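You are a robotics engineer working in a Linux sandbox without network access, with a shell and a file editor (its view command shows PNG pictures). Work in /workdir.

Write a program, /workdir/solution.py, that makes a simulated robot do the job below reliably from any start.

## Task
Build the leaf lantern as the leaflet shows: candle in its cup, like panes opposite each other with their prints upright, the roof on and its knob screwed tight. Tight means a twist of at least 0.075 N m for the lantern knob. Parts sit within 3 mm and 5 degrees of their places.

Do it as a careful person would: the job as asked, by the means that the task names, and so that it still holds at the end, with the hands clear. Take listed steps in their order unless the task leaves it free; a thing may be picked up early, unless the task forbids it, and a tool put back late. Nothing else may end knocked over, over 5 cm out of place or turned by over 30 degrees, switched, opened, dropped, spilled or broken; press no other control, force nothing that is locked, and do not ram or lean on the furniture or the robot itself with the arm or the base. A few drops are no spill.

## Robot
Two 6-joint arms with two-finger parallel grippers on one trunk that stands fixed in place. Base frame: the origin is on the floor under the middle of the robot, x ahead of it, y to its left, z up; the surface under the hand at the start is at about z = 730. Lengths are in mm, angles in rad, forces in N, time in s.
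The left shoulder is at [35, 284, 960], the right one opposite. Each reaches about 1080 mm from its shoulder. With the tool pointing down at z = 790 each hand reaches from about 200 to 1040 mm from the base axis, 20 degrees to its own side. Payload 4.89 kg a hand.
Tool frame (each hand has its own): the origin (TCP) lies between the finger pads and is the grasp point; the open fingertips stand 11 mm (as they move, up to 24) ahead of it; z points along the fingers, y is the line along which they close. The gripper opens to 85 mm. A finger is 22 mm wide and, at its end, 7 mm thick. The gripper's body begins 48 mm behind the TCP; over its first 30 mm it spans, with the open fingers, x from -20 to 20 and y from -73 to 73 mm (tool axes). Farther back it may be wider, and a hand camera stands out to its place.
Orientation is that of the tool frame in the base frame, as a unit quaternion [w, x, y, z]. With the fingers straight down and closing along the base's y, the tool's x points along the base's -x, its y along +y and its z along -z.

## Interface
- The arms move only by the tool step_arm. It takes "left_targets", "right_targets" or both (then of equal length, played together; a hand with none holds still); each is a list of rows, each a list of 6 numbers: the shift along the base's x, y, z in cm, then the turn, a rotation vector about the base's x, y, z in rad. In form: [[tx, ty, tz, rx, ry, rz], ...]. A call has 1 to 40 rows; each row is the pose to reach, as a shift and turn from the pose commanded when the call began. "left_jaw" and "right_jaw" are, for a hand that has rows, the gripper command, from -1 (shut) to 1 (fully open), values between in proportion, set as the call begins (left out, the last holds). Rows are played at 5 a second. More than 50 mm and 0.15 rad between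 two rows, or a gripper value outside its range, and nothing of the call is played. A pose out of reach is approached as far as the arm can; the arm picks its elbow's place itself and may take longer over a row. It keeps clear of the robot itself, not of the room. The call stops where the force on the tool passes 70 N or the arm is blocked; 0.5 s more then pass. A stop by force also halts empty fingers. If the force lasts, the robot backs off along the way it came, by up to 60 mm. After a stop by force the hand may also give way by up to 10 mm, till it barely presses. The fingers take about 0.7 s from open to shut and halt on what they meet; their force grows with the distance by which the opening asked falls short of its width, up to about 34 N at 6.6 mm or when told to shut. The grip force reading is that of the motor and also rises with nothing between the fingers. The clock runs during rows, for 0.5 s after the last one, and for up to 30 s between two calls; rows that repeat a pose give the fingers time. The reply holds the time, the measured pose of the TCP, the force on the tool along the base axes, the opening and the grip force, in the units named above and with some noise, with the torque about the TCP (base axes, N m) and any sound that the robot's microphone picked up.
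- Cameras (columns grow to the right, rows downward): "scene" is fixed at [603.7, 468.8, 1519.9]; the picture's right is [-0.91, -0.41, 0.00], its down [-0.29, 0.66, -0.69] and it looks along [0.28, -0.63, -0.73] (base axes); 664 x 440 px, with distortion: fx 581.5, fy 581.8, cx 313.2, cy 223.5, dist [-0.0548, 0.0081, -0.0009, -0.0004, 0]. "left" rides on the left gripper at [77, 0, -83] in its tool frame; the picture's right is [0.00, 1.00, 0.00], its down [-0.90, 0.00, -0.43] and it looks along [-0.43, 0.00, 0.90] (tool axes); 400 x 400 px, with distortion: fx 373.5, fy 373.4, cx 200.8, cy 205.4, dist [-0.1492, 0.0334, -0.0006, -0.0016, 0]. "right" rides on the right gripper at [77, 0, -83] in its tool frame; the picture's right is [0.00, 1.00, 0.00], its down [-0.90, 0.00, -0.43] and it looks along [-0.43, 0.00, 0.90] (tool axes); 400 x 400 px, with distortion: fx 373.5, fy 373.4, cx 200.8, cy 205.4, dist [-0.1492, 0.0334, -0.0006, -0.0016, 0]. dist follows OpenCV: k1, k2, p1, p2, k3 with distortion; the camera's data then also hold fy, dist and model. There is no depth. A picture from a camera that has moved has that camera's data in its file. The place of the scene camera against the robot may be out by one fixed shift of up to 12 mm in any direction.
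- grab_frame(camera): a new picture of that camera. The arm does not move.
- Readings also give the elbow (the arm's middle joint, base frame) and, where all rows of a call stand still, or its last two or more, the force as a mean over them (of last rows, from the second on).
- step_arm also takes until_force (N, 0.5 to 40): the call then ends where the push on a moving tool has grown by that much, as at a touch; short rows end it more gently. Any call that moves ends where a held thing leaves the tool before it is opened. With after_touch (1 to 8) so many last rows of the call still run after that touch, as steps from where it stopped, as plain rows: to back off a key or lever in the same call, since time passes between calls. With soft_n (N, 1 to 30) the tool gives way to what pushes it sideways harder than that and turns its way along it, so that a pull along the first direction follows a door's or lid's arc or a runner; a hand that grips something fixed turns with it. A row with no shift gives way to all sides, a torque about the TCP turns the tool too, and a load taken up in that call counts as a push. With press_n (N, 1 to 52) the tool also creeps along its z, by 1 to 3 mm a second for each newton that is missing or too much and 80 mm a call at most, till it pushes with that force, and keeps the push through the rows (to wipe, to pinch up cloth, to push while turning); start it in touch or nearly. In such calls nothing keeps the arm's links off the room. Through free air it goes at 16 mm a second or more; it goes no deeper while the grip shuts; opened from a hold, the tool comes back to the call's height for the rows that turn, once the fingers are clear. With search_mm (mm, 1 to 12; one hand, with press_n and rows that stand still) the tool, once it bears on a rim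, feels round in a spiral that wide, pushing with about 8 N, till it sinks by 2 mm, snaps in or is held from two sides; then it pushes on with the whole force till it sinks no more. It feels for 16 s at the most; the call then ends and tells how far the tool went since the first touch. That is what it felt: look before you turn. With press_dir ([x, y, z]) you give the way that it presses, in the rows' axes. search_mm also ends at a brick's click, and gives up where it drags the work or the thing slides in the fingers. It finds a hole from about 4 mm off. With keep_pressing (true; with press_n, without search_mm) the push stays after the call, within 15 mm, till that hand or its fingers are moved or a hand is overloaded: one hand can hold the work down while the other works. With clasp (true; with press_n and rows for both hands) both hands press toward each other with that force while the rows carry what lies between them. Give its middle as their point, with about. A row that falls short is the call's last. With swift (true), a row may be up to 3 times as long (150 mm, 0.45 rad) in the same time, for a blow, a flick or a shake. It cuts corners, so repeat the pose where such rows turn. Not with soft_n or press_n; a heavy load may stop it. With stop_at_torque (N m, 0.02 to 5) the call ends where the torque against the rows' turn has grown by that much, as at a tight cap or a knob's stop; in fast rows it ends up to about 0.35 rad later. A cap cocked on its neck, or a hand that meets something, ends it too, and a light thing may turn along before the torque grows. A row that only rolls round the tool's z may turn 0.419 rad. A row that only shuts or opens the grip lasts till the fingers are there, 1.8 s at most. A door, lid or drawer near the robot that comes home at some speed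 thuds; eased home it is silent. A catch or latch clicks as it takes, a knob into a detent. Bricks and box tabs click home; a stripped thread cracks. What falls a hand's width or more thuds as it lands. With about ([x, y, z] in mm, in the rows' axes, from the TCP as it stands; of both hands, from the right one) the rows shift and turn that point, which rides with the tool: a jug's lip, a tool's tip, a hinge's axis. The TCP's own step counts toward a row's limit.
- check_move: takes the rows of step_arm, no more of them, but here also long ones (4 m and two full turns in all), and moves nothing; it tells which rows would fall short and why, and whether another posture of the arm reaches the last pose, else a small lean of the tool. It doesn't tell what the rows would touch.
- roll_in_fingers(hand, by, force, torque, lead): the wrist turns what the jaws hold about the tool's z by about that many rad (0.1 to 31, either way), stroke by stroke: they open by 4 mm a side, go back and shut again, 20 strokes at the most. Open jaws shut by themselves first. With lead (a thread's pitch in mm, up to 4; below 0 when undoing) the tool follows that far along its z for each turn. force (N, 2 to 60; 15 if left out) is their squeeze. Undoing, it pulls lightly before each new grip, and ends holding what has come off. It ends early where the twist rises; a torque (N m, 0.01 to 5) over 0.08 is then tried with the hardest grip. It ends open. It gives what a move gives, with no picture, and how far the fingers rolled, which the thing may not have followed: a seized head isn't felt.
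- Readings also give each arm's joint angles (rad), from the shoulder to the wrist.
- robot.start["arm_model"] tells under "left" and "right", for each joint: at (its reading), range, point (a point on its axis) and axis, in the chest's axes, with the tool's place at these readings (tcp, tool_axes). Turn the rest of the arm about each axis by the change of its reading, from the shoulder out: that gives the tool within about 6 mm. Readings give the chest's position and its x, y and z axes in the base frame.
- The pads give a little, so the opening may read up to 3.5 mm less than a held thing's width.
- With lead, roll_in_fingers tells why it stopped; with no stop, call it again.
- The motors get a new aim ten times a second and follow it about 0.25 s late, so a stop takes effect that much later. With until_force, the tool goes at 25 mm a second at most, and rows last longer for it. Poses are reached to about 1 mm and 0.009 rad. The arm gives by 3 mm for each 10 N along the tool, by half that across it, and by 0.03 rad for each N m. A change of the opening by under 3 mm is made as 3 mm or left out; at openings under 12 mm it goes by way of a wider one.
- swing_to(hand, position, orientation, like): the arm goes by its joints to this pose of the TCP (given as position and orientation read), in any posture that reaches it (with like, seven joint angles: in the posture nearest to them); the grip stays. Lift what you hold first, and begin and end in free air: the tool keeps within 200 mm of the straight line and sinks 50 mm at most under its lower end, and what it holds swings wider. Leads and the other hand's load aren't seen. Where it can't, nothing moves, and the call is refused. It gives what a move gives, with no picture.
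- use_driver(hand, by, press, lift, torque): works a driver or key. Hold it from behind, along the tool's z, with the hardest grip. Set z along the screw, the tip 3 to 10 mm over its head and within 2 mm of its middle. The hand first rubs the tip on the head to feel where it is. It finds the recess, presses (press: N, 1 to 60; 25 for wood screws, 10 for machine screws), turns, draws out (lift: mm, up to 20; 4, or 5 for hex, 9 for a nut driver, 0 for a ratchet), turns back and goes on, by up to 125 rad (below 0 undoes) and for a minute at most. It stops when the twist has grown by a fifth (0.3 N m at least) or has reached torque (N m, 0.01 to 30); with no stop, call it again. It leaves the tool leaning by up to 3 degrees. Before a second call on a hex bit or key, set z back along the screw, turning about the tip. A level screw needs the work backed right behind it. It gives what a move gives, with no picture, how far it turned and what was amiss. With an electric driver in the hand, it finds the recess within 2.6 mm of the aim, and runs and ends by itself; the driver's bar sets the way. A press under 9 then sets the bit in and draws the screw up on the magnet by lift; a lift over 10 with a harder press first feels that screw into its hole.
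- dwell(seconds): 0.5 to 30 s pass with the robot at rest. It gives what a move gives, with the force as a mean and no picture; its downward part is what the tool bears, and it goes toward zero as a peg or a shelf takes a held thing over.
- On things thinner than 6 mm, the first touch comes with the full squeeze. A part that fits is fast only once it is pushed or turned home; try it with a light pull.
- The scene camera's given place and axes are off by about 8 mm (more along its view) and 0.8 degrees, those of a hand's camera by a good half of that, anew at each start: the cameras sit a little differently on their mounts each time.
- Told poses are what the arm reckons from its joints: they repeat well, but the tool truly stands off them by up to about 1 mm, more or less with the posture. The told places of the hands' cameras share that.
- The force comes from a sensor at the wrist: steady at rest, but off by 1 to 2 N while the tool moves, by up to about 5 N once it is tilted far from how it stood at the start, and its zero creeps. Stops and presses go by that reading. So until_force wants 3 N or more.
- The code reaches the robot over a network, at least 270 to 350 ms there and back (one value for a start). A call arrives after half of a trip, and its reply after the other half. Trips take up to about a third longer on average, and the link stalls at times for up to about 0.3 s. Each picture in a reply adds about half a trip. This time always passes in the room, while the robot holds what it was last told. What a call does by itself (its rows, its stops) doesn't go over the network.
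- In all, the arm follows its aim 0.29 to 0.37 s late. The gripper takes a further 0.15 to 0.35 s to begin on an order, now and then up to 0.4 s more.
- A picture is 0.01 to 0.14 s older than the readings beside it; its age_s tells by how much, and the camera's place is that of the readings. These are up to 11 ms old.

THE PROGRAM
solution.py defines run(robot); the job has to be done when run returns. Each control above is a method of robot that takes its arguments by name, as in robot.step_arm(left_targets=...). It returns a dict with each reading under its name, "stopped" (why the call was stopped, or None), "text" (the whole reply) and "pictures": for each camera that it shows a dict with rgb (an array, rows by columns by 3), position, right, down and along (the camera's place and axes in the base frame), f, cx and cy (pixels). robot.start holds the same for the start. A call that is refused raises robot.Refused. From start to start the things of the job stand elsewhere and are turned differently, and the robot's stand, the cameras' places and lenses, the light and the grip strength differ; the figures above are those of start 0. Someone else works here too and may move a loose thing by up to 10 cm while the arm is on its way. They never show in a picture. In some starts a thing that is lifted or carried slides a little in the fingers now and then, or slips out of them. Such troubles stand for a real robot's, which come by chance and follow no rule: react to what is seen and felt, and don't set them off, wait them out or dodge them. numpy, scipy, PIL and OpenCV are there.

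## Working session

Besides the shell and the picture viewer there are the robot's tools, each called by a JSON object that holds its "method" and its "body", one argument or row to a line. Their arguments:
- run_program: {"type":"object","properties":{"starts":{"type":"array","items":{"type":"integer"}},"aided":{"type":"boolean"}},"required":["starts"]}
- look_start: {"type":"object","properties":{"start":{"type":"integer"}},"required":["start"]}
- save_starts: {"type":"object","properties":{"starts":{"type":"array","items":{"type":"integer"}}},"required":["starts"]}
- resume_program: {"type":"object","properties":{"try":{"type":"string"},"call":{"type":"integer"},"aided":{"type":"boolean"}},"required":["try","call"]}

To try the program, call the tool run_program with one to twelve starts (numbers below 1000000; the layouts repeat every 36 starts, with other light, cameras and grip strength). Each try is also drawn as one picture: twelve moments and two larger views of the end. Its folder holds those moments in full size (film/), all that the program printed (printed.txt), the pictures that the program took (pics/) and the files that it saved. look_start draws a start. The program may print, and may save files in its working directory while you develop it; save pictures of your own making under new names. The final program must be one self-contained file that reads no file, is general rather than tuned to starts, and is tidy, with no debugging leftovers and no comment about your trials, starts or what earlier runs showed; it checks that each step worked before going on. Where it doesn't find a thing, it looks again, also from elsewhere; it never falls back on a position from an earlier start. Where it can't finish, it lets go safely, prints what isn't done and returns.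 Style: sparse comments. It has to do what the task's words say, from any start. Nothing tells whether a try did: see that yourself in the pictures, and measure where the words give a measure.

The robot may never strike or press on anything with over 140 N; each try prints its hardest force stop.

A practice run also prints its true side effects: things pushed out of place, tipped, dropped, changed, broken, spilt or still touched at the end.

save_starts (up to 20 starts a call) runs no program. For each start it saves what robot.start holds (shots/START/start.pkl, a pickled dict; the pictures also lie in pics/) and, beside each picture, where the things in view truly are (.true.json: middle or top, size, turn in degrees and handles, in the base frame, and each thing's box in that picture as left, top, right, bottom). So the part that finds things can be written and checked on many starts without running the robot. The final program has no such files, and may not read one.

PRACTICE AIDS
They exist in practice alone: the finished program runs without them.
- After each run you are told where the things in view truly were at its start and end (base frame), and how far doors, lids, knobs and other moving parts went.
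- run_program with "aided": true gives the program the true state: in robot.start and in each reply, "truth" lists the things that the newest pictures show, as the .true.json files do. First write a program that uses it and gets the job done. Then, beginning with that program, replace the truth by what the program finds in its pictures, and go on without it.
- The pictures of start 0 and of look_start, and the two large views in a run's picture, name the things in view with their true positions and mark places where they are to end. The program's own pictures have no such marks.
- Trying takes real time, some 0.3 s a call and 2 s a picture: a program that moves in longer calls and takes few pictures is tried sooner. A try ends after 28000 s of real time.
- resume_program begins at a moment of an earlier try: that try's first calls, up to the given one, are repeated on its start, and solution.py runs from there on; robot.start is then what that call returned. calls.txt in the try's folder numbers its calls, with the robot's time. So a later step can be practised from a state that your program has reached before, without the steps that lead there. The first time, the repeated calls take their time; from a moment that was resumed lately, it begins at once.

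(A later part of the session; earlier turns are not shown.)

View /workdir/v/sc0.png

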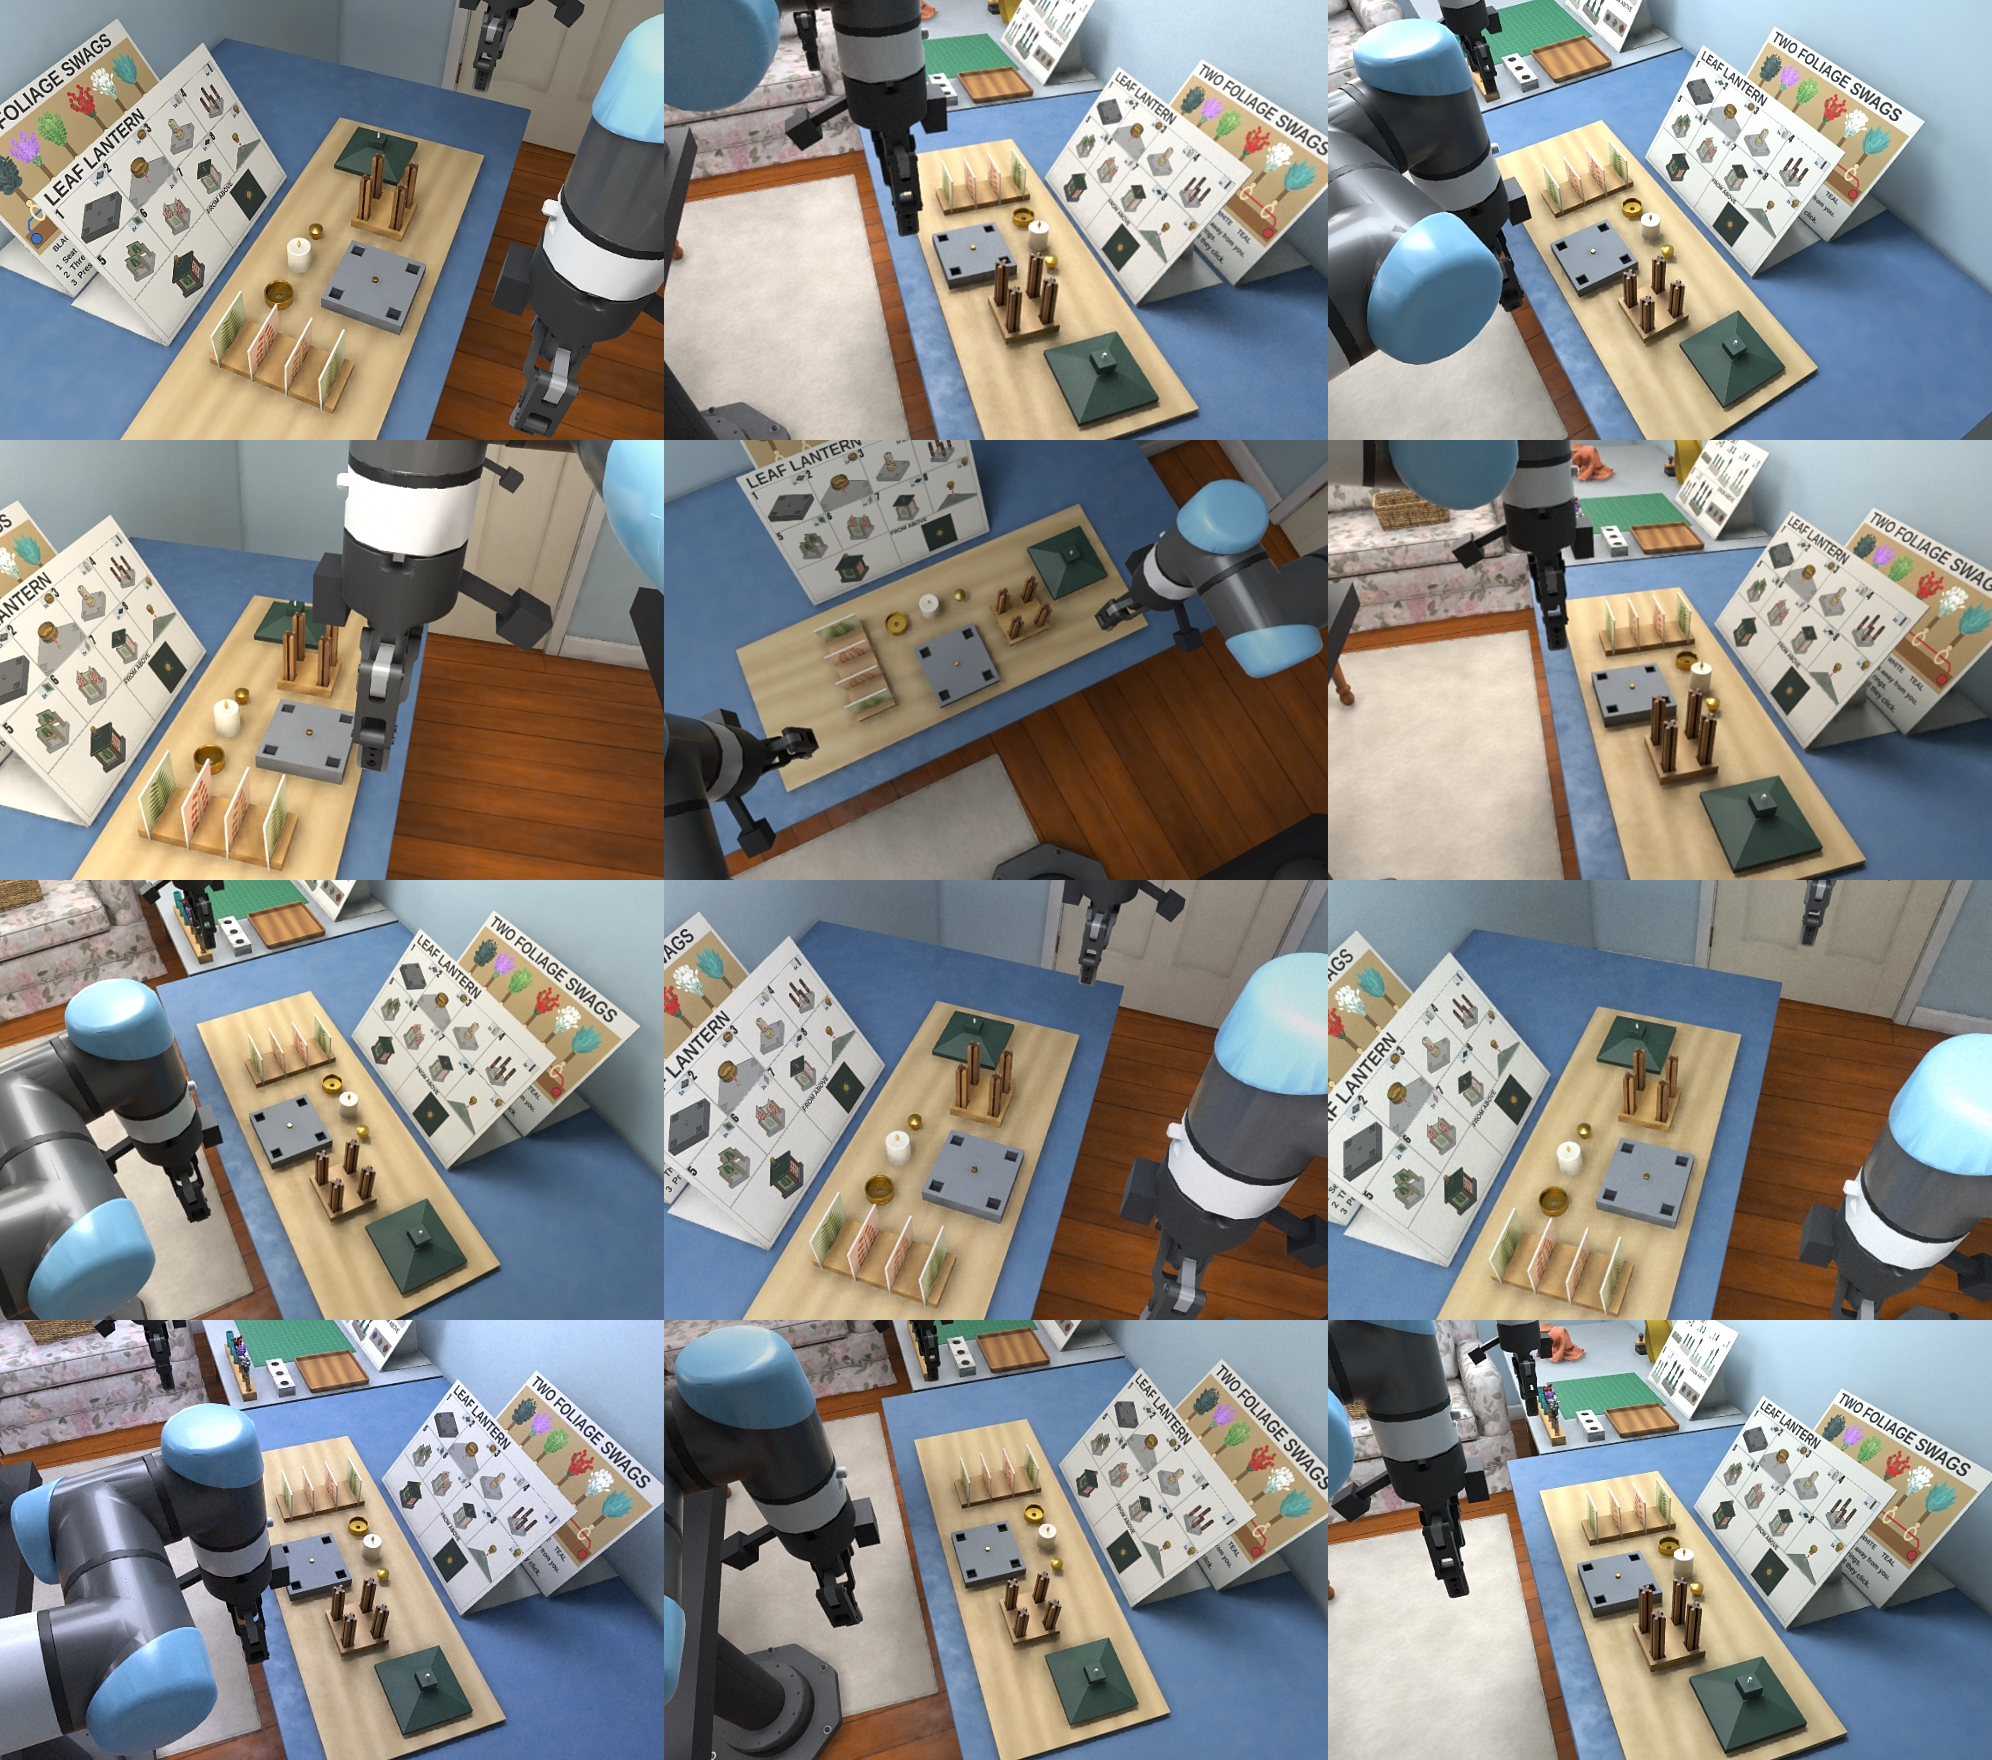

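```bash
cd /workdir; cat > summ.py <<'E'
import json,pickle,numpy as np
for s in range(36):
    things={}
    for c in ['scene','left','right']:
        for t in json.load(open(f'shots/{s}/pics/000_{c}.true.json'))['things']:
            things[(t['name'],tuple(t['centre']))]=t
    st=pickle.load(open(f'shots/{s}/start.pkl','rb'))
    b=[t for t in things.values() if 'candle' in t['name']][0]
    bc=np.array(b['centre']);bc[2]=0; bc[0]-=135
    print(s,bc[:2],b['centre'][2],'|',' '.join(f"{t['name'].replace('lantern ','')[:3]}({t['centre'][0]-bc[0]:.0f},{t['centre'][1]-bc[1]:.0f})" for t in sorted(things.values(),key=lambda t:(t['name'],t['centre'])) if t is not b), {t['yaw'] for t in things.values()}, st['pictures']['left']['f'],st['pictures']['left']['rgb'].shape[:2])
E
python3 summ.py
```

```text
0 [742. -75.] 772.0 | ber(48,185) ber(104,185) fer(-4,185) fer(160,185) gro(10,-195) gro(10,-135) gro(70,-195) gro(70,-135) boa(70,0) cup(135,78) kno(135,-68) roo(110,-315) sla(0,0) {-90.0} 373.5 (400, 400)
1 [742. -75.] 772.0 | ber(48,185) ber(104,185) fer(-4,185) fer(160,185) gro(10,-195) gro(10,-135) gro(70,-195) gro(70,-135) cup(135,78) kno(135,-68) roo(110,-315) sla(0,0) {-90.0} 373.5 (400, 400)
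2 [742.  75.] 772.0 | ber(48,185) ber(104,185) fer(-4,185) fer(160,185) gro(10,-195) gro(10,-135) gro(70,-195) gro(70,-135) boa(70,0) cup(135,78) kno(135,-68) roo(110,-315) sla(0,0) {-90.0} 373.5 (400, 400)
3 [742.  25.] 772.0 | ber(48,185) ber(104,185) fer(-4,185) fer(160,185) gro(10,-195) gro(10,-135) gro(70,-195) gro(70,-135) boa(70,0) cup(135,78) kno(135,-68) roo(110,-315) sla(0,0) {-90.0} 373.5 (400, 400)
4 [742. -25.] 772.0 | ber(48,185) ber(104,185) fer(-4,185) fer(160,185) gro(10,-195) gro(10,-135) gro(70,-195) gro(70,-135) boa(70,0) cup(135,78) kno(135,-68) roo(110,-315) sla(0,0) {-90.0} 373.5 (400, 400)
5 [742.  25.] 772.0 | ber(48,185) ber(104,185) fer(-4,185) fer(160,185) gro(10,-195) gro(10,-135) gro(70,-195) gro(70,-135) boa(70,0) cup(135,78) kno(135,-68) roo(110,-315) sla(0,0) {-90.0} 373.5 (400, 400)
6 [742.  25.] 772.0 | ber(48,185) ber(104,185) bud(10,683) fer(-4,185) fer(160,185) gro(10,-195) gro(10,-135) gro(70,-195) gro(70,-135) boa(70,0) cup(135,78) kno(135,-68) roo(110,-315) sla(0,0) {-90.0} 373.5 (400, 400)
7 [742.  25.] 772.0 | ber(48,185) ber(104,185) fer(-4,185) fer(160,185) gro(10,-195) gro(10,-135) gro(70,-195) gro(70,-135) boa(70,0) cup(135,78) kno(135,-68) roo(110,-315) sla(0,0) {-90.0} 373.5 (400, 400)
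8 [792.  25.] 772.0 | ber(48,185) ber(104,185) fer(-4,185) fer(160,185) gro(10,-195) gro(10,-135) gro(70,-195) gro(70,-135) cup(135,78) kno(135,-68) roo(110,-315) {-90.0} 373.5 (400, 400)
9 [742.  75.] 772.0 | ber(48,185) ber(104,185) fer(-4,185) fer(160,185) gro(10,-195) gro(10,-135) gro(70,-195) gro(70,-135) cup(135,78) kno(135,-68) roo(110,-315) sla(0,0) {-90.0} 373.5 (400, 400)
10 [742. -25.] 772.0 | ber(48,185) ber(104,185) fer(-4,185) fer(160,185) gro(10,-195) gro(10,-135) gro(70,-195) gro(70,-135) boa(70,0) cup(135,78) kno(135,-68) roo(110,-315) sla(0,0) {-90.0} 373.5 (400, 400)
11 [792.  75.] 772.0 | ber(48,185) ber(104,185) fer(-4,185) fer(160,185) gro(10,-195) gro(10,-135) gro(70,-195) gro(70,-135) boa(70,0) cup(135,78) kno(135,-68) roo(110,-315) sla(0,0) {-90.0} 373.5 (400, 400)
12 [742.  25.] 772.0 | ber(48,185) ber(104,185) fer(-4,185) fer(160,185) gro(10,-195) gro(10,-135) gro(70,-195) gro(70,-135) cup(135,78) kno(135,-68) roo(110,-315) sla(0,0) {-90.0} 373.5 (400, 400)
13 [792.  25.] 772.0 | ber(48,185) ber(104,185) fer(-4,185) fer(160,185) gro(10,-195) gro(10,-135) gro(70,-195) gro(70,-135) cup(135,78) kno(135,-68) roo(110,-315) {-90.0} 373.5 (400, 400)
14 [742.  75.] 772.0 | ber(48,185) ber(104,185) fer(-4,185) fer(160,185) gro(10,-195) gro(10,-135) gro(70,-195) gro(70,-135) boa(70,0) cup(135,78) kno(135,-68) roo(110,-315) sla(0,0) {-90.0} 373.5 (400, 400)
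15 [742. -25.] 772.0 | ber(48,185) ber(104,185) fer(-4,185) fer(160,185) gro(10,-195) gro(10,-135) gro(70,-195) gro(70,-135) cup(135,78) kno(135,-68) roo(110,-315) sla(0,0) {-90.0} 373.5 (400, 400)
16 [792.  75.] 772.0 | ber(48,185) ber(104,185) fer(-4,185) fer(160,185) gro(10,-195) gro(10,-135) gro(70,-195) gro(70,-135) boa(70,0) cup(135,78) kno(135,-68) roo(110,-315) sla(0,0) {-90.0} 373.5 (400, 400)
17 [742.  25.] 772.0 | ber(48,185) ber(104,185) fer(-4,185) fer(160,185) gro(10,-195) gro(10,-135) gro(70,-195) gro(70,-135) boa(70,0) cup(135,78) kno(135,-68) roo(110,-315) sla(0,0) {-90.0} 373.5 (400, 400)
18 [792.  75.] 772.0 | ber(48,185) ber(104,185) fer(-4,185) fer(160,185) gro(10,-195) gro(10,-135) gro(70,-195) gro(70,-135) cup(135,78) kno(135,-68) roo(110,-315) {-90.0} 373.5 (400, 400)
19 [742.  25.] 772.0 | ber(48,185) ber(104,185) fer(-4,185) fer(160,185) gro(10,-195) gro(10,-135) gro(70,-195) gro(70,-135) cup(135,78) kno(135,-68) roo(110,-315) sla(0,0) {-90.0} 373.5 (400, 400)
20 [792.  75.] 772.0 | ber(48,185) ber(104,185) bud(10,683) fer(-4,185) fer(160,185) gro(10,-195) gro(10,-135) gro(70,-195) gro(70,-135) cup(135,78) kno(135,-68) roo(110,-315) {-90.0} 373.5 (400, 400)
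21 [742.  25.] 772.0 | ber(48,185) ber(104,185) bud(10,683) fer(-4,185) fer(160,185) gro(10,-195) gro(10,-135) gro(70,-195) gro(70,-135) cup(135,78) kno(135,-68) roo(110,-315) sla(0,0) {-90.0} 373.5 (400, 400)
22 [792.  75.] 772.0 | ber(48,185) ber(104,185) bud(10,683) fer(-4,185) fer(160,185) gro(10,-195) gro(10,-135) gro(70,-195) gro(70,-135) cup(135,78) kno(135,-68) roo(110,-315) {-90.0} 373.5 (400, 400)
23 [742.  25.] 772.0 | ber(48,185) ber(104,185) fer(-4,185) fer(160,185) gro(10,-195) gro(10,-135) gro(70,-195) gro(70,-135) cup(135,78) kno(135,-68) roo(110,-315) {-90.0} 373.5 (400, 400)
24 [792.  75.] 772.0 | ber(48,185) ber(104,185) fer(-4,185) fer(160,185) gro(10,-195) gro(10,-135) gro(70,-195) gro(70,-135) cup(135,78) kno(135,-68) roo(110,-315) {-90.0} 373.5 (400, 400)
25 [742.  25.] 772.0 | ber(48,185) ber(104,185) fer(-4,185) fer(160,185) gro(10,-195) gro(10,-135) gro(70,-195) gro(70,-135) boa(70,0) cup(135,78) kno(135,-68) roo(110,-315) sla(0,0) {-90.0} 373.5 (400, 400)
26 [742.  25.] 772.0 | ber(48,185) ber(104,185) fer(-4,185) fer(160,185) gro(10,-195) gro(10,-135) gro(70,-195) gro(70,-135) cup(135,78) kno(135,-68) roo(110,-315) sla(0,0) {-90.0} 373.5 (400, 400)
27 [742.  25.] 772.0 | ber(48,185) ber(104,185) fer(-4,185) fer(160,185) gro(10,-195) gro(10,-135) gro(70,-195) gro(70,-135) cup(135,78) kno(135,-68) roo(110,-315) sla(0,0) {-90.0} 373.5 (400, 400)
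28 [742.  25.] 772.0 | ber(48,185) ber(104,185) bud(10,683) fer(-4,185) fer(160,185) gro(10,-195) gro(10,-135) gro(70,-195) gro(70,-135) cup(135,78) kno(135,-68) roo(110,-315) {-90.0} 373.5 (400, 400)
29 [742.  25.] 772.0 | ber(48,185) ber(104,185) fer(-4,185) fer(160,185) gro(10,-195) gro(10,-135) gro(70,-195) gro(70,-135) boa(70,0) cup(135,78) kno(135,-68) roo(110,-315) sla(0,0) {-90.0} 373.5 (400, 400)
30 [742.  25.] 772.0 | ber(48,185) ber(104,185) fer(-4,185) fer(160,185) gro(10,-195) gro(10,-135) gro(70,-195) gro(70,-135) boa(70,0) cup(135,78) kno(135,-68) roo(110,-315) sla(0,0) {-90.0} 373.5 (400, 400)
31 [742.  25.] 772.0 | ber(48,185) ber(104,185) fer(-4,185) fer(160,185) gro(10,-195) gro(10,-135) gro(70,-195) gro(70,-135) cup(135,78) kno(135,-68) roo(110,-315) sla(0,0) {-90.0} 373.5 (400, 400)
32 [742.  25.] 772.0 | ber(48,185) ber(104,185) bud(10,683) fer(-4,185) fer(160,185) gro(10,-195) gro(10,-135) gro(70,-195) gro(70,-135) hea(10,738) cup(135,78) kno(135,-68) roo(110,-315) sla(0,0) {-90.0} 373.5 (400, 400)
33 [742.  25.] 772.0 | ber(48,185) ber(104,185) fer(-4,185) fer(160,185) gro(10,-195) gro(10,-135) gro(70,-195) gro(70,-135) cup(135,78) kno(135,-68) roo(110,-315) sla(0,0) {-90.0} 373.5 (400, 400)
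34 [742.  25.] 772.0 | ber(48,185) ber(104,185) fer(-4,185) fer(160,185) gro(10,-195) gro(10,-135) gro(70,-195) gro(70,-135) boa(70,0) cup(135,78) kno(135,-68) roo(110,-315) sla(0,0) {-90.0} 373.5 (400, 400)
35 [742.  25.] 772.0 | ber(48,185) ber(104,185) fer(-4,185) fer(160,185) gro(10,-195) gro(10,-135) gro(70,-195) gro(70,-135) cup(135,78) kno(135,-68) roo(110,-315) sla(0,0) {-90.0} 373.5 (400, 400)
```

```bash
cd /workdir; cat > lib0.py <<'E'
import numpy as np, cv2, pickle, time
from scipy.spatial.transform import Rotation as Rot

def q2R(q):
    return Rot.from_quat([q[1], q[2], q[3], q[0]]).as_matrix()
DOWN = np.diag([-1.0, 1.0, -1.0])
def Rz(a): return Rot.from_rotvec([0, 0, np.radians(a)]).as_matrix()
def Ry(a): return Rot.from_rotvec([0, np.radians(a), 0]).as_matrix()
def Rx(a): return Rot.from_rotvec([np.radians(a), 0, 0]).as_matrix()

class Bot:
    def __init__(s, robot):
        s.r = robot; s.last = robot.start; s.n = 0; s.log=[]
        s.p = {h: np.array(robot.start[h + '_position'], float) for h in ('left', 'right')}
        s.R = {h: q2R(robot.start[h + '_orientation']) for h in ('left', 'right')}
    def rows(s, h, p, R, step=40, turn=0.13):
        d = np.array(p, float) - s.p[h]
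        rv = Rot.from_matrix(R @ s.R[h].T).as_rotvec()
        n = max(1, int(np.ceil(max(np.linalg.norm(d) / step, np.linalg.norm(rv) / turn))))
        return [list(d * k / n / 10) + list(rv * k / n) for k in range(1, n + 1)]
    def move(s, h, p, R=None, jaw=None, step=40, hold=1, **kw):
        R = s.R[h] if R is None else R
        rows = s.rows(h, p, R, step)
        rows += [rows[-1]] * hold
        a = {h + '_targets': [[float(x) for x in r] for r in rows]}
        if jaw is not None: a[h + '_jaw'] = jaw
        o = s.r.step_arm(**a, **kw)
        s.last = o
        if o['stopped'] or kw:
            s.p[h] = np.array(o[h + '_position'], float); s.R[h] = q2R(o[h + '_orientation'])
        else:
            s.p[h] = np.array(p, float); s.R[h] = R
        print('move', h, np.round(p, 1), '->', o[h + '_position'], o[h + '_contact_force'], o[h+'_torque'], o[h + '_grip_width'], o[h+'_finger_force'], o['stopped'], list(o.get('pictures', {})), o['t'])
        return o
    def shot(s, cam, name):
        o = s.r.grab_frame(camera=cam)
        pic = o['pictures'][cam]
        s.keep(o, cam, name)
        return pic
    def keep(s, o, cam, name):
        pickle.dump({k: v for k, v in o.items()}, open(f'{name}.pkl', 'wb'))
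        cv2.imwrite(f'{name}.png', o['pictures'][cam]['rgb'][..., ::-1])
E
cat lib0.py > solution.py; cat >> solution.py <<'E'
def run(robot):
    b = Bot(robot)
    B = np.array([742., -75, 0])
    o = b.move('left', [520, 400, 1080])
    print(o['text']); print(o.keys())
    def look(h, target, dist, yaw, elev, name):
        # camera looks at target; elev = 90 is straight down
        R = Rz(yaw) @ Ry(-(90 - elev - 25.5)) @ DOWN
        along = R @ np.array([-0.43, 0, 0.903])
        c = np.array(target) - along * dist
        p = c - R @ np.array([77, 0, -83.])
        b.move(h, p, R, hold=2)
        b.shot(h, name)
    for i, (y, z) in enumerate([(60, 900), (-60, 900), (-180, 900), (-180, 800), (-60, 800), (60, 800)]):
        look('right', [1030+(z-730)*0.4, y, z], 230, 0, 25, f'leaf{i}')
    look('right', [1080, -60, 860], 420, 0, 30, 'leafall')
    print(b.r.grab_frame(camera='right')['text'])
E
```

```text
(no output)
```

{"method": "run_program", "body": {
  "starts": [0],
  "aided": true
}}

```text
start 0: the program ran to its end; ended at 22 s after 16 calls; force stops 0; side effects: none; picture: runs/003_start0/film.png
truly, at the start (base frame, mm): lantern cup middle [877.0, 3.0, 751.0], turned -90.0 degrees; battery candle middle [877.0, -75.0, 772.0], turned -90.0 degrees; grooved post middle [752.0, -210.0, 796.0], turned -90.0 degrees; grooved post middle [752.0, -270.0, 796.0], turned -90.0 degrees; grooved post middle [812.0, -210.0, 796.0], turned -90.0 degrees; grooved post middle [812.0, -270.0, 796.0], turned -90.0 degrees; fern pane middle [738.0, 110.0, 785.0], turned -90.0 degrees; fern pane middle [902.0, 110.0, 785.0], turned -90.0 degrees; berry pane middle [790.0, 110.0, 785.0], turned -90.0 degrees; berry pane middle [846.0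, 110.0, 785.0], turned -90.0 degrees; lantern roof middle [852.0, -390.0, 772.0], turned -90.0 degrees; lantern knob middle [877.0, -143.0, 755.0], turned -90.0 degrees; slate lantern base middle [742.0, -75.0, 757.0], turned -90.0 degrees; lantern board middle [812.0, -75.0, 744.0], turned -90.0 degrees
truly, at the end (base frame, mm): lantern cup middle [877.0, 3.0, 751.0], turned -90.0 degrees; battery candle middle [877.0, -75.0, 772.0], turned -90.0 degrees; grooved post middle [752.0, -210.0, 796.0], turned -90.0 degrees; grooved post middle [752.0, -270.0, 796.0], turned -90.0 degrees; grooved post middle [812.0, -210.0, 796.0], turned -90.0 degrees; grooved post middle [812.0, -270.0, 796.0], turned -90.0 degrees; fern pane middle [738.0, 110.0, 785.0], turned -90.0 degrees; fern pane middle [902.0, 110.0, 785.0], turned -90.0 degrees; berry pane middle [790.0, 110.0, 785.0], turned -90.0 degrees; berry pane middle [846.0, 110.0, 785.0], turned -90.0 degrees; lantern roof middle [852.0, -390.0, 772.0], turned -90.0 degrees; lantern knob middle [877.0, -143.0, 755.0], turned -90.0 degrees; slate lantern base middle [742.0, -75.0, 757.0], turned -90.0 degrees; lantern board middle [812.0, -75.0, 744.0], turned -90.0 degrees; lantern leaflet middle [1093.0, -61.0, 863.0], turned -90.0 degrees
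move left [ 520  400 1080] -> [519.9, 400.2, 1079.9] [0.4, 0.8, -0.9] [-0.13, 0.02, 0.0] 85.1 0.0 None [] 2.2
t: 2.2
left_position: [519.9, 400.2, 1079.9]
left_orientation: [0.0, 0.0, 1.0, -0.001]
left_contact_force: [0.4, 0.8, -0.9]
left_torque: [-0.13, 0.02, 0.0]
left_grip_width: 85.1
left_finger_force: 0.0
left_joint angles: [-0.253, -0.11, 0.0, 1.836, 1.726, 1.569, -0.253]
left_elbow: [15.9, 400.9, 1382.0]
right_position: [663.8, -262.1, 1072.6]
right_orientation: [-0.001, 0.001, 1.0, 0.0]
right_contact_force: [0.1, 0.0, 0.0]
right_torque: [-0.02, 0.02, -0.01]
right_grip_width: 85.1
right_finger_force: 0.0
right_joint angles: [0.038, 0.29, 0.0, 1.415, 1.703, 1.571, 0.04]
right_elbow: [181.0, -408.0, 1367.3]
left joints allow a turn about the tool's z of: [2.793, -3.316]
chest position: [0.1, -0.0, 960.1]
chest axes: [[1.0, 0.0001, 0.0], [-0.0001, 1.0, 0.0001], [0.0, -0.0001, 1.0]]
dict_keys(['stopped', 'text', 't', 'left_position', 'left_orientation', 'left_contact_force', 'left_torque', 'left_grip_width', 'left_finger_force', 'left_joint angles', 'left_elbow', 'right_position', 'right_orientation', 'right_contact_force', 'right_torque', 'right_grip_width', 'right_finger_force', 'right_joint angles', 'right_elbow', "left joints allow a turn about the tool's z of", 'chest position', 'chest axes', 'truth', 'pictures'])
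move right [1001.8   60.   982.3] -> [972.8, 32.3, 989.8] [-0.5, -1.5, -0.1] [0.14, -0.08, 0.17] 85.1 0.1 None [] 5.8
move right [1001.8  -60.   982.3] -> [972.5, -87.4, 989.6] [-1.2, -0.8, 0.7] [0.07, -0.09, 0.09] 85.1 0.0 None [] 8.3
move right [1001.8 -180.   982.3] -> [972.9, -207.4, 989.5] [-0.1, -1.0, 0.2] [0.09, 0.0, 0.11] 85.1 0.2 None [] 10.7
move right [ 961.8 -180.   882.3] -> [933.0, -207.7, 889.6] [-1.3, -0.5, -0.1] [0.04, -0.19, 0.08] 85.1 0.1 None [] 13.2
move right [961.8 -60.  882.3] -> [932.3, -87.7, 890.1] [-0.9, -0.5, -0.1] [0.03, -0.12, 0.07] 85.1 0.1 None [] 15.6
move right [961.8  60.  882.3] -> [932.6, 32.4, 889.6] [-0.2, -1.2, 0.1] [0.12, -0.03, 0.14] 85.1 0.0 None [] 18.0
move right [ 826.8  -60.  1045.5] -> [797.4, -87.9, 1052.9] [-0.3, -0.7, -0.9] [0.07, -0.11, 0.07] 85.1 0.1 None [] 21.2
taken
```

```bash
cd /workdir; ls runs/003_start0 runs/003_start0/*/; cat runs/003_start0/calls.txt | cut -c1-400; python3 -c "
import cv2,numpy as np
d='runs/003_start0/'
ims=[cv2.resize(cv2.imread(d+f'leaf{i}.png'),None,fx=1.6,fy=1.6,interpolation=cv2.INTER_CUBIC)[::-1,::-1] for i in range(6)]
cv2.imwrite('v/a.png',np.vstack([np.hstack(ims[:3]),np.hstack(ims[3:][::-1])]))
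"
```

```text
runs/003_start0:
calls.txt
film
film.png
leaf0.pkl
leaf0.png
leaf1.pkl
leaf1.png
leaf2.pkl
leaf2.png
leaf3.pkl
leaf3.png
leaf4.pkl
leaf4.png
leaf5.pkl
leaf5.png
leafall.pkl
leafall.png
pics
printed.txt
solution.py

runs/003_start0/film/:
00_0s.png
01_0s.png
02_6s.png
03_6s.png
04_6s.png
05_11s.png
06_11s.png
07_18s.png
08_18s.png
09_18s.png
10_22s.png
11_22s.png

runs/003_start0/pics/:
000_left.json
000_left.png
000_right.json
000_right.png
000_scene.json
000_scene.png
004_right.json
004_right.png
006_right.json
006_right.png
008_right.json
008_right.png
011_right.json
011_right.png
013_right.json
013_right.png
016_right.json
016_right.png
018_right.json
018_right.png
019_right.json
019_right.png
1 2.2 s step_arm
2 5.8 s step_arm
3 6.1 s grab_frame
4 8.3 s step_arm
5 8.6 s grab_frame
6 10.7 s step_arm
7 11.1 s grab_frame
8 13.2 s step_arm
9 13.5 s grab_frame
10 15.6 s step_arm
11 15.9 s grab_frame
12 18.0 s step_arm
13 18.3 s grab_frame
14 21.2 s step_arm
15 21.5 s grab_frame
16 22.0 s grab_frame
```

View /workdir/v/a.png

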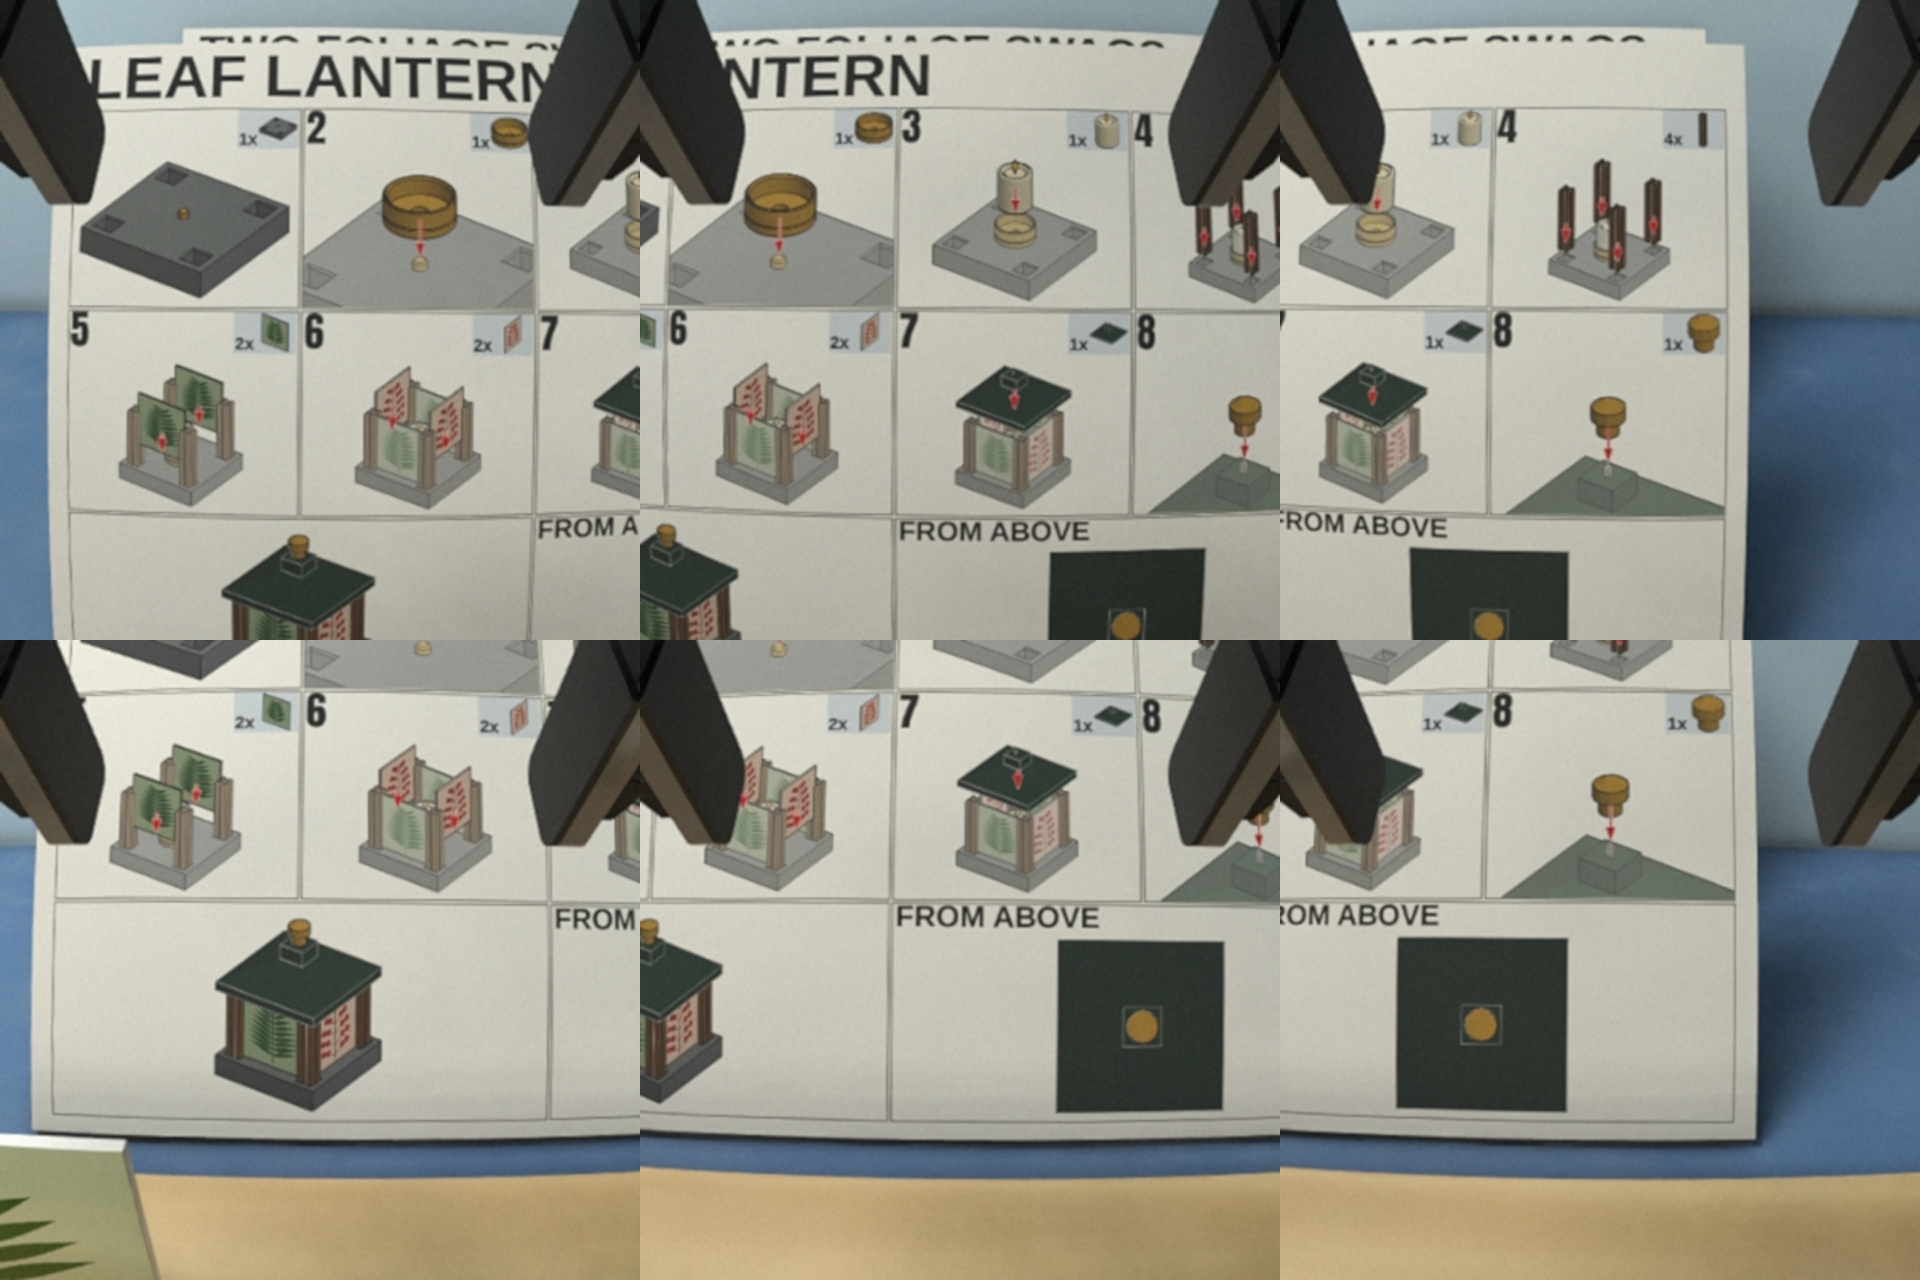

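```bash
cd /workdir; python3 - <<'E'
s=open('lib0.py').read()
s=s.replace("""        if o['stopped'] or kw:""","""        short = np.linalg.norm(np.array(o[h + '_position']) - p) > 4
        if short and not o['stopped'] and not kw: print('SHORT', o['text'])
        if o['stopped'] or kw or short:""")
s+='''
    def look(s, h, target, dist, yaw, elev, name):
        R = Rz(yaw) @ Ry(-(90 - elev - 25.5)) @ DOWN
        along = R @ np.array([-0.43, 0, 0.903])
        c = np.array(target) - along * dist
        p = c - R @ np.array([77, 0, -83.])
        s.move(h, p, R, hold=2)
        s.shot(h, name)
'''
open('lib0.py','w').write(s)
E
cat lib0.py > solution.py; cat >> solution.py <<'E'
def run(robot):
    b = Bot(robot)
    o = b.move('left', [520, 450, 1080])
    L=lambda *a: b.look('right',*a)
    L([742,-75,765], 230, 0, 64.5, 'base_a')
    L([742,-75,765], 200, 0, 85, 'base_b')
    L([742,-75,765], 150, 0, 64.5, 'base_c')
    L([877,3,751], 165, 0, 64.5, 'cup_a')
    L([877,3,751], 150, 0, 85, 'cup_b')
    L([877,-75,790], 165, 0, 64.5, 'candle_a')
    L([877,-143,760], 150, 0, 64.5, 'knob_a')
    b.move('right', b.p['right']+[0,0,130])
    L([782,-240,850], 170, 0, 64.5, 'post_a')
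    L([782,-240,850], 150, 0, 88, 'post_b')
    L([752,-210,850], 130, 0, 88, 'post_c')
    L([812,-270,850], 130, 0, 88, 'post_d')
    L([782,-240,810], 230, 0, 45, 'post_e')
    L([852,-390,790], 200, 0, 64.5, 'roof_a')
    L([852,-390,790], 200, 0, 45, 'roof_b')
    b.move('right', [650,-300,1000], DOWN)
    L=lambda *a: b.look('left',*a)
    L([790,110,800], 250, 0, 64.5, 'pane_a')
    L([820,110,800], 250, 0, 88, 'pane_b')
    L([820,110,790], 280, -70, 55, 'pane_c')
    L([738,110,790], 220, 0, 45, 'pane_d')
E
```

```text
(no output)
```

{"method": "run_program", "body": {
  "starts": [0],
  "aided": true
}}

```text
start 0: the program ran to its end; ended at 56 s after 39 calls; force stops 0; side effects: none; picture: runs/004_start0/film.png
truly, at the start (base frame, mm): lantern cup middle [877.0, 3.0, 751.0], turned -90.0 degrees; battery candle middle [877.0, -75.0, 772.0], turned -90.0 degrees; grooved post middle [752.0, -210.0, 796.0], turned -90.0 degrees; grooved post middle [752.0, -270.0, 796.0], turned -90.0 degrees; grooved post middle [812.0, -210.0, 796.0], turned -90.0 degrees; grooved post middle [812.0, -270.0, 796.0], turned -90.0 degrees; fern pane middle [738.0, 110.0, 785.0], turned -90.0 degrees; fern pane middle [902.0, 110.0, 785.0], turned -90.0 degrees; berry pane middle [790.0, 110.0, 785.0], turned -90.0 degrees; berry pane middle [846.0, 110.0, 785.0], turned -90.0 degrees; lantern roof middle [852.0, -390.0, 772.0], turned -90.0 degrees; lantern knob middle [877.0, -143.0, 755.0], turned -90.0 degrees; slate lantern base middle [742.0, -75.0, 757.0], turned -90.0 degrees; lantern board middle [812.0, -75.0, 744.0], turned -90.0 degrees
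truly, at the end (base frame, mm): lantern cup middle [877.0, 3.0, 751.0], turned -90.0 degrees; battery candle middle [877.0, -75.0, 772.0], turned -90.0 degrees; grooved post middle [752.0, -210.0, 796.0], turned -90.0 degrees; grooved post middle [752.0, -270.0, 796.0], turned -90.0 degrees; grooved post middle [812.0, -210.0, 796.0], turned -90.0 degrees; grooved post middle [812.0, -270.0, 796.0], turned -90.0 degrees; fern pane middle [738.0, 110.0, 785.0], turned -90.0 degrees; fern pane middle [902.0, 110.0, 785.0], turned -90.0 degrees; berry pane middle [790.0, 110.0, 785.0], turned -90.0 degrees; berry pane middle [846.0, 110.0, 785.0], turned -90.0 degrees; lantern roof middle [852.0, -390.0, 772.0], turned -90.0 degrees; lantern knob middle [877.0, -143.0, 755.0], turned -90.0 degrees; slate lantern base middle [742.0, -75.0, 757.0], turned -90.0 degrees; lantern board middle [812.0, -75.0, 744.0], turned -90.0 degrees; lantern leaflet middle [1093.0, -61.0, 863.0], turned -90.0 degrees
5, 0.8, 0.3] [-0.13, -0.07, 0.01] 85.1 0.1 None [] 18.7
move right [ 889.5 -143.   942.4] -> [890.0, -142.9, 943.4] [0.1, 0.0, -0.4] [-0.02, 0.01, 0.0] 85.1 0.0 None [] 21.1
move right [ 785.9 -240.   920.5] -> [786.1, -240.7, 921.6] [-0.3, 0.5, 0.3] [-0.06, -0.04, 0.0] 85.1 0.1 None [] 23.2
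move right [ 814.4 -240.   893.1] -> [814.6, -239.7, 894.1] [0.5, 1.0, 0.2] [-0.13, 0.03, 0.06] 85.1 0.2 None [] 25.9
move right [ 785.1 -210.   873.1] -> [785.1, -210.2, 873.8] [0.6, -0.1, 0.9] [0.02, 0.01, -0.01] 85.1 0.0 None [] 28.1
move right [ 845.1 -270.   873.1] -> [845.3, -270.2, 874.0] [-0.2, 0.4, 0.4] [-0.04, -0.07, 0.02] 85.1 0.0 None [] 30.5
move right [ 719.7 -240.   920.2] -> [719.9, -239.7, 921.0] [0.0, 0.3, -0.3] [-0.05, -0.02, 0.0] 85.1 0.0 None [] 33.6
move right [ 843.  -390.   887.6] -> [843.0, -390.1, 887.6] [0.2, 1.3, 0.1] [-0.21, 0.03, -0.01] 85.1 0.2 None [] 36.4
move right [ 810.9 -390.   879. ] -> [811.2, -390.1, 880.4] [-0.7, 0.3, 0.4] [-0.06, -0.08, 0.0] 85.1 0.0 None [] 38.9
move right [ 650 -300 1000] -> [650.1, -300.0, 1000.9] [-0.2, 0.1, -0.3] [-0.02, -0.03, -0.01] 85.1 0.0 None [] 41.7
move left [759.5 110.  942.8] -> [759.6, 109.6, 942.6] [0.3, 0.1, -1.1] [-0.06, 0.04, 0.02] 85.1 0.1 None [] 45.2
SHORT t: 47.3
left_position: [821.4, 109.4, 942.7]
left_orientation: [-0.14, 0.0, 0.99, -0.001]
left_contact_force: [1.1, 0.0, -0.2]
left_torque: [-0.01, 0.15, 0.0]
left_grip_width: 85.1
left_finger_force: 0.0
left_joint angles: [0.206, 1.206, 0.0, 0.131, 1.061, 1.513, 0.197]
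left_elbow: [446.9, 332.0, 1112.1]
left hand out of reach, approached as far as the arm can: row 3 (row 3: the arm is stretched; short by 6.0 mm and 0.017 rad)
right_position: [650.4, -300.3, 1000.8]
right_orientation: [-0.002, -0.002, 1.0, 0.002]
right_contact_force: [-0.4, 0.7, 0.4]
right_torque: [-0.11, -0.05, 0.0]
right_grip_width: 85.1
right_finger_force: 0.1
right_joint angles: [-0.026, 0.278, 0.0, 1.62, 1.894, 1.567, -0.028]
right_elbow: [176.9, -416.1, 1368.9]
left joints allow a turn about the tool's z of: [3.142, -2.793]
chest position: [0.2, -0.0, 960.1]
chest axes: [[1.0, 0.0, -0.0001], [0.0, 1.0, 0.0], [0.0001, 0.0, 1.0]]
move left [849.  110.  943.1] -> [821.4, 109.4, 942.7] [1.1, 0.0, -0.2] [-0.01, 0.15, 0.0] 85.1 0.0 None [] 47.3
move left [795.8 176.6 950.3] -> [794.8, 178.0, 950.7] [1.0, 0.8, 0.2] [-0.13, 0.11, 0.0] 85.1 0.2 None [] 51.1
move left [682.8 110.  893.2] -> [682.2, 110.9, 893.4] [-0.6, 0.7, -1.0] [-0.09, -0.13, -0.03] 85.1 0.0 None [] 55.0
```

```bash
cd /workdir; cat > mont.py <<'E'
import cv2,numpy as np,sys,glob,os
def mont(files,out,cols=3,sc=1.6,flip=False):
    ims=[]
    for f in files:
        i=cv2.imread(f) if isinstance(f,str) else f
        i=cv2.resize(i,None,fx=sc,fy=sc,interpolation=cv2.INTER_CUBIC)
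        if flip: i=np.ascontiguousarray(i[::-1,::-1])
        if isinstance(f,str): cv2.putText(i,os.path.basename(f),(5,18),0,0.6,(0,255,255),2)
        ims.append(i)
    H=max(i.shape[0] for i in ims);W=max(i.shape[1] for i in ims)
    ims=[cv2.copyMakeBorder(i,0,H-i.shape[0],0,W-i.shape[1],0) for i in ims]
    while len(ims)%cols: ims.append(np.zeros_like(ims[0]))
    cv2.imwrite(out,np.vstack([np.hstack(ims[i:i+cols]) for i in range(0,len(ims),cols)]))
if __name__=='__main__':
    mont(sys.argv[4:],sys.argv[1],int(sys.argv[2]),float(sys.argv[3]))
E
d=runs/004_start0; python3 mont.py v/a.png 3 1.6 $d/base_?.png $d/cup_?.png $d/candle_a.png; python3 mont.py v/b.png 3 1.6 $d/knob_a.png $d/post_?.png;  python3 mont.py v/c.png 3 1.6 $d/roof_?.png $d/pane_?.png; grep -E "^move|reach" $d/printed.txt | head -12
```

```text
move left [ 520  450 1080] -> [519.7, 449.8, 1080.1] [0.5, 0.9, -1.5] [-0.16, 0.02, 0.02] 85.1 0.0 None [] 2.4
move right [720.1 -75.  889.7] -> [719.8, -74.8, 889.6] [0.0, 0.4, 0.3] [-0.06, -0.01, 0.0] 85.1 0.0 None [] 5.1
move right [767.8 -75.  859.6] -> [767.6, -75.3, 859.6] [-0.4, 0.4, 1.1] [-0.05, -0.12, 0.02] 85.1 0.1 None [] 7.5
move right [754.5 -75.  817.4] -> [754.4, -75.0, 817.4] [0.3, 0.1, 0.4] [-0.03, 0.04, 0.0] 85.1 0.0 None [] 9.9
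move right [883.   3. 817.] -> [879.6, 1.5, 817.5] [-0.9, 0.8, 0.9] [-0.13, -0.12, 0.0] 85.1 0.1 None [] 12.2
right hand out of reach, approached as far as the arm can: row 1 (row 1: joint 3 at its end (1 is at the shoulder); short by 11.0 mm and 0.122 rad)
move right [907.1   3.  795.8] -> [879.0, 0.6, 815.7] [-0.1, 0.4, 0.2] [-0.06, -0.03, 0.03] 85.1 0.0 None [] 13.9
move right [883. -75. 856.] -> [883.5, -75.0, 857.0] [-0.3, 0.5, 0.8] [-0.08, -0.05, 0.0] 85.1 0.0 None [] 16.3
move right [ 889.5 -143.   812.4] -> [889.4, -143.2, 813.5] [-0.5, 0.8, 0.3] [-0.13, -0.07, 0.01] 85.1 0.1 None [] 18.7
move right [ 889.5 -143.   942.4] -> [890.0, -142.9, 943.4] [0.1, 0.0, -0.4] [-0.02, 0.01, 0.0] 85.1 0.0 None [] 21.1
move right [ 785.9 -240.   920.5] -> [786.1, -240.7, 921.6] [-0.3, 0.5, 0.3] [-0.06, -0.04, 0.0] 85.1 0.1 None [] 23.2
move right [ 814.4 -240.   893.1] -> [814.6, -239.7, 894.1] [0.5, 1.0, 0.2] [-0.13, 0.03, 0.06] 85.1 0.2 None [] 25.9
```

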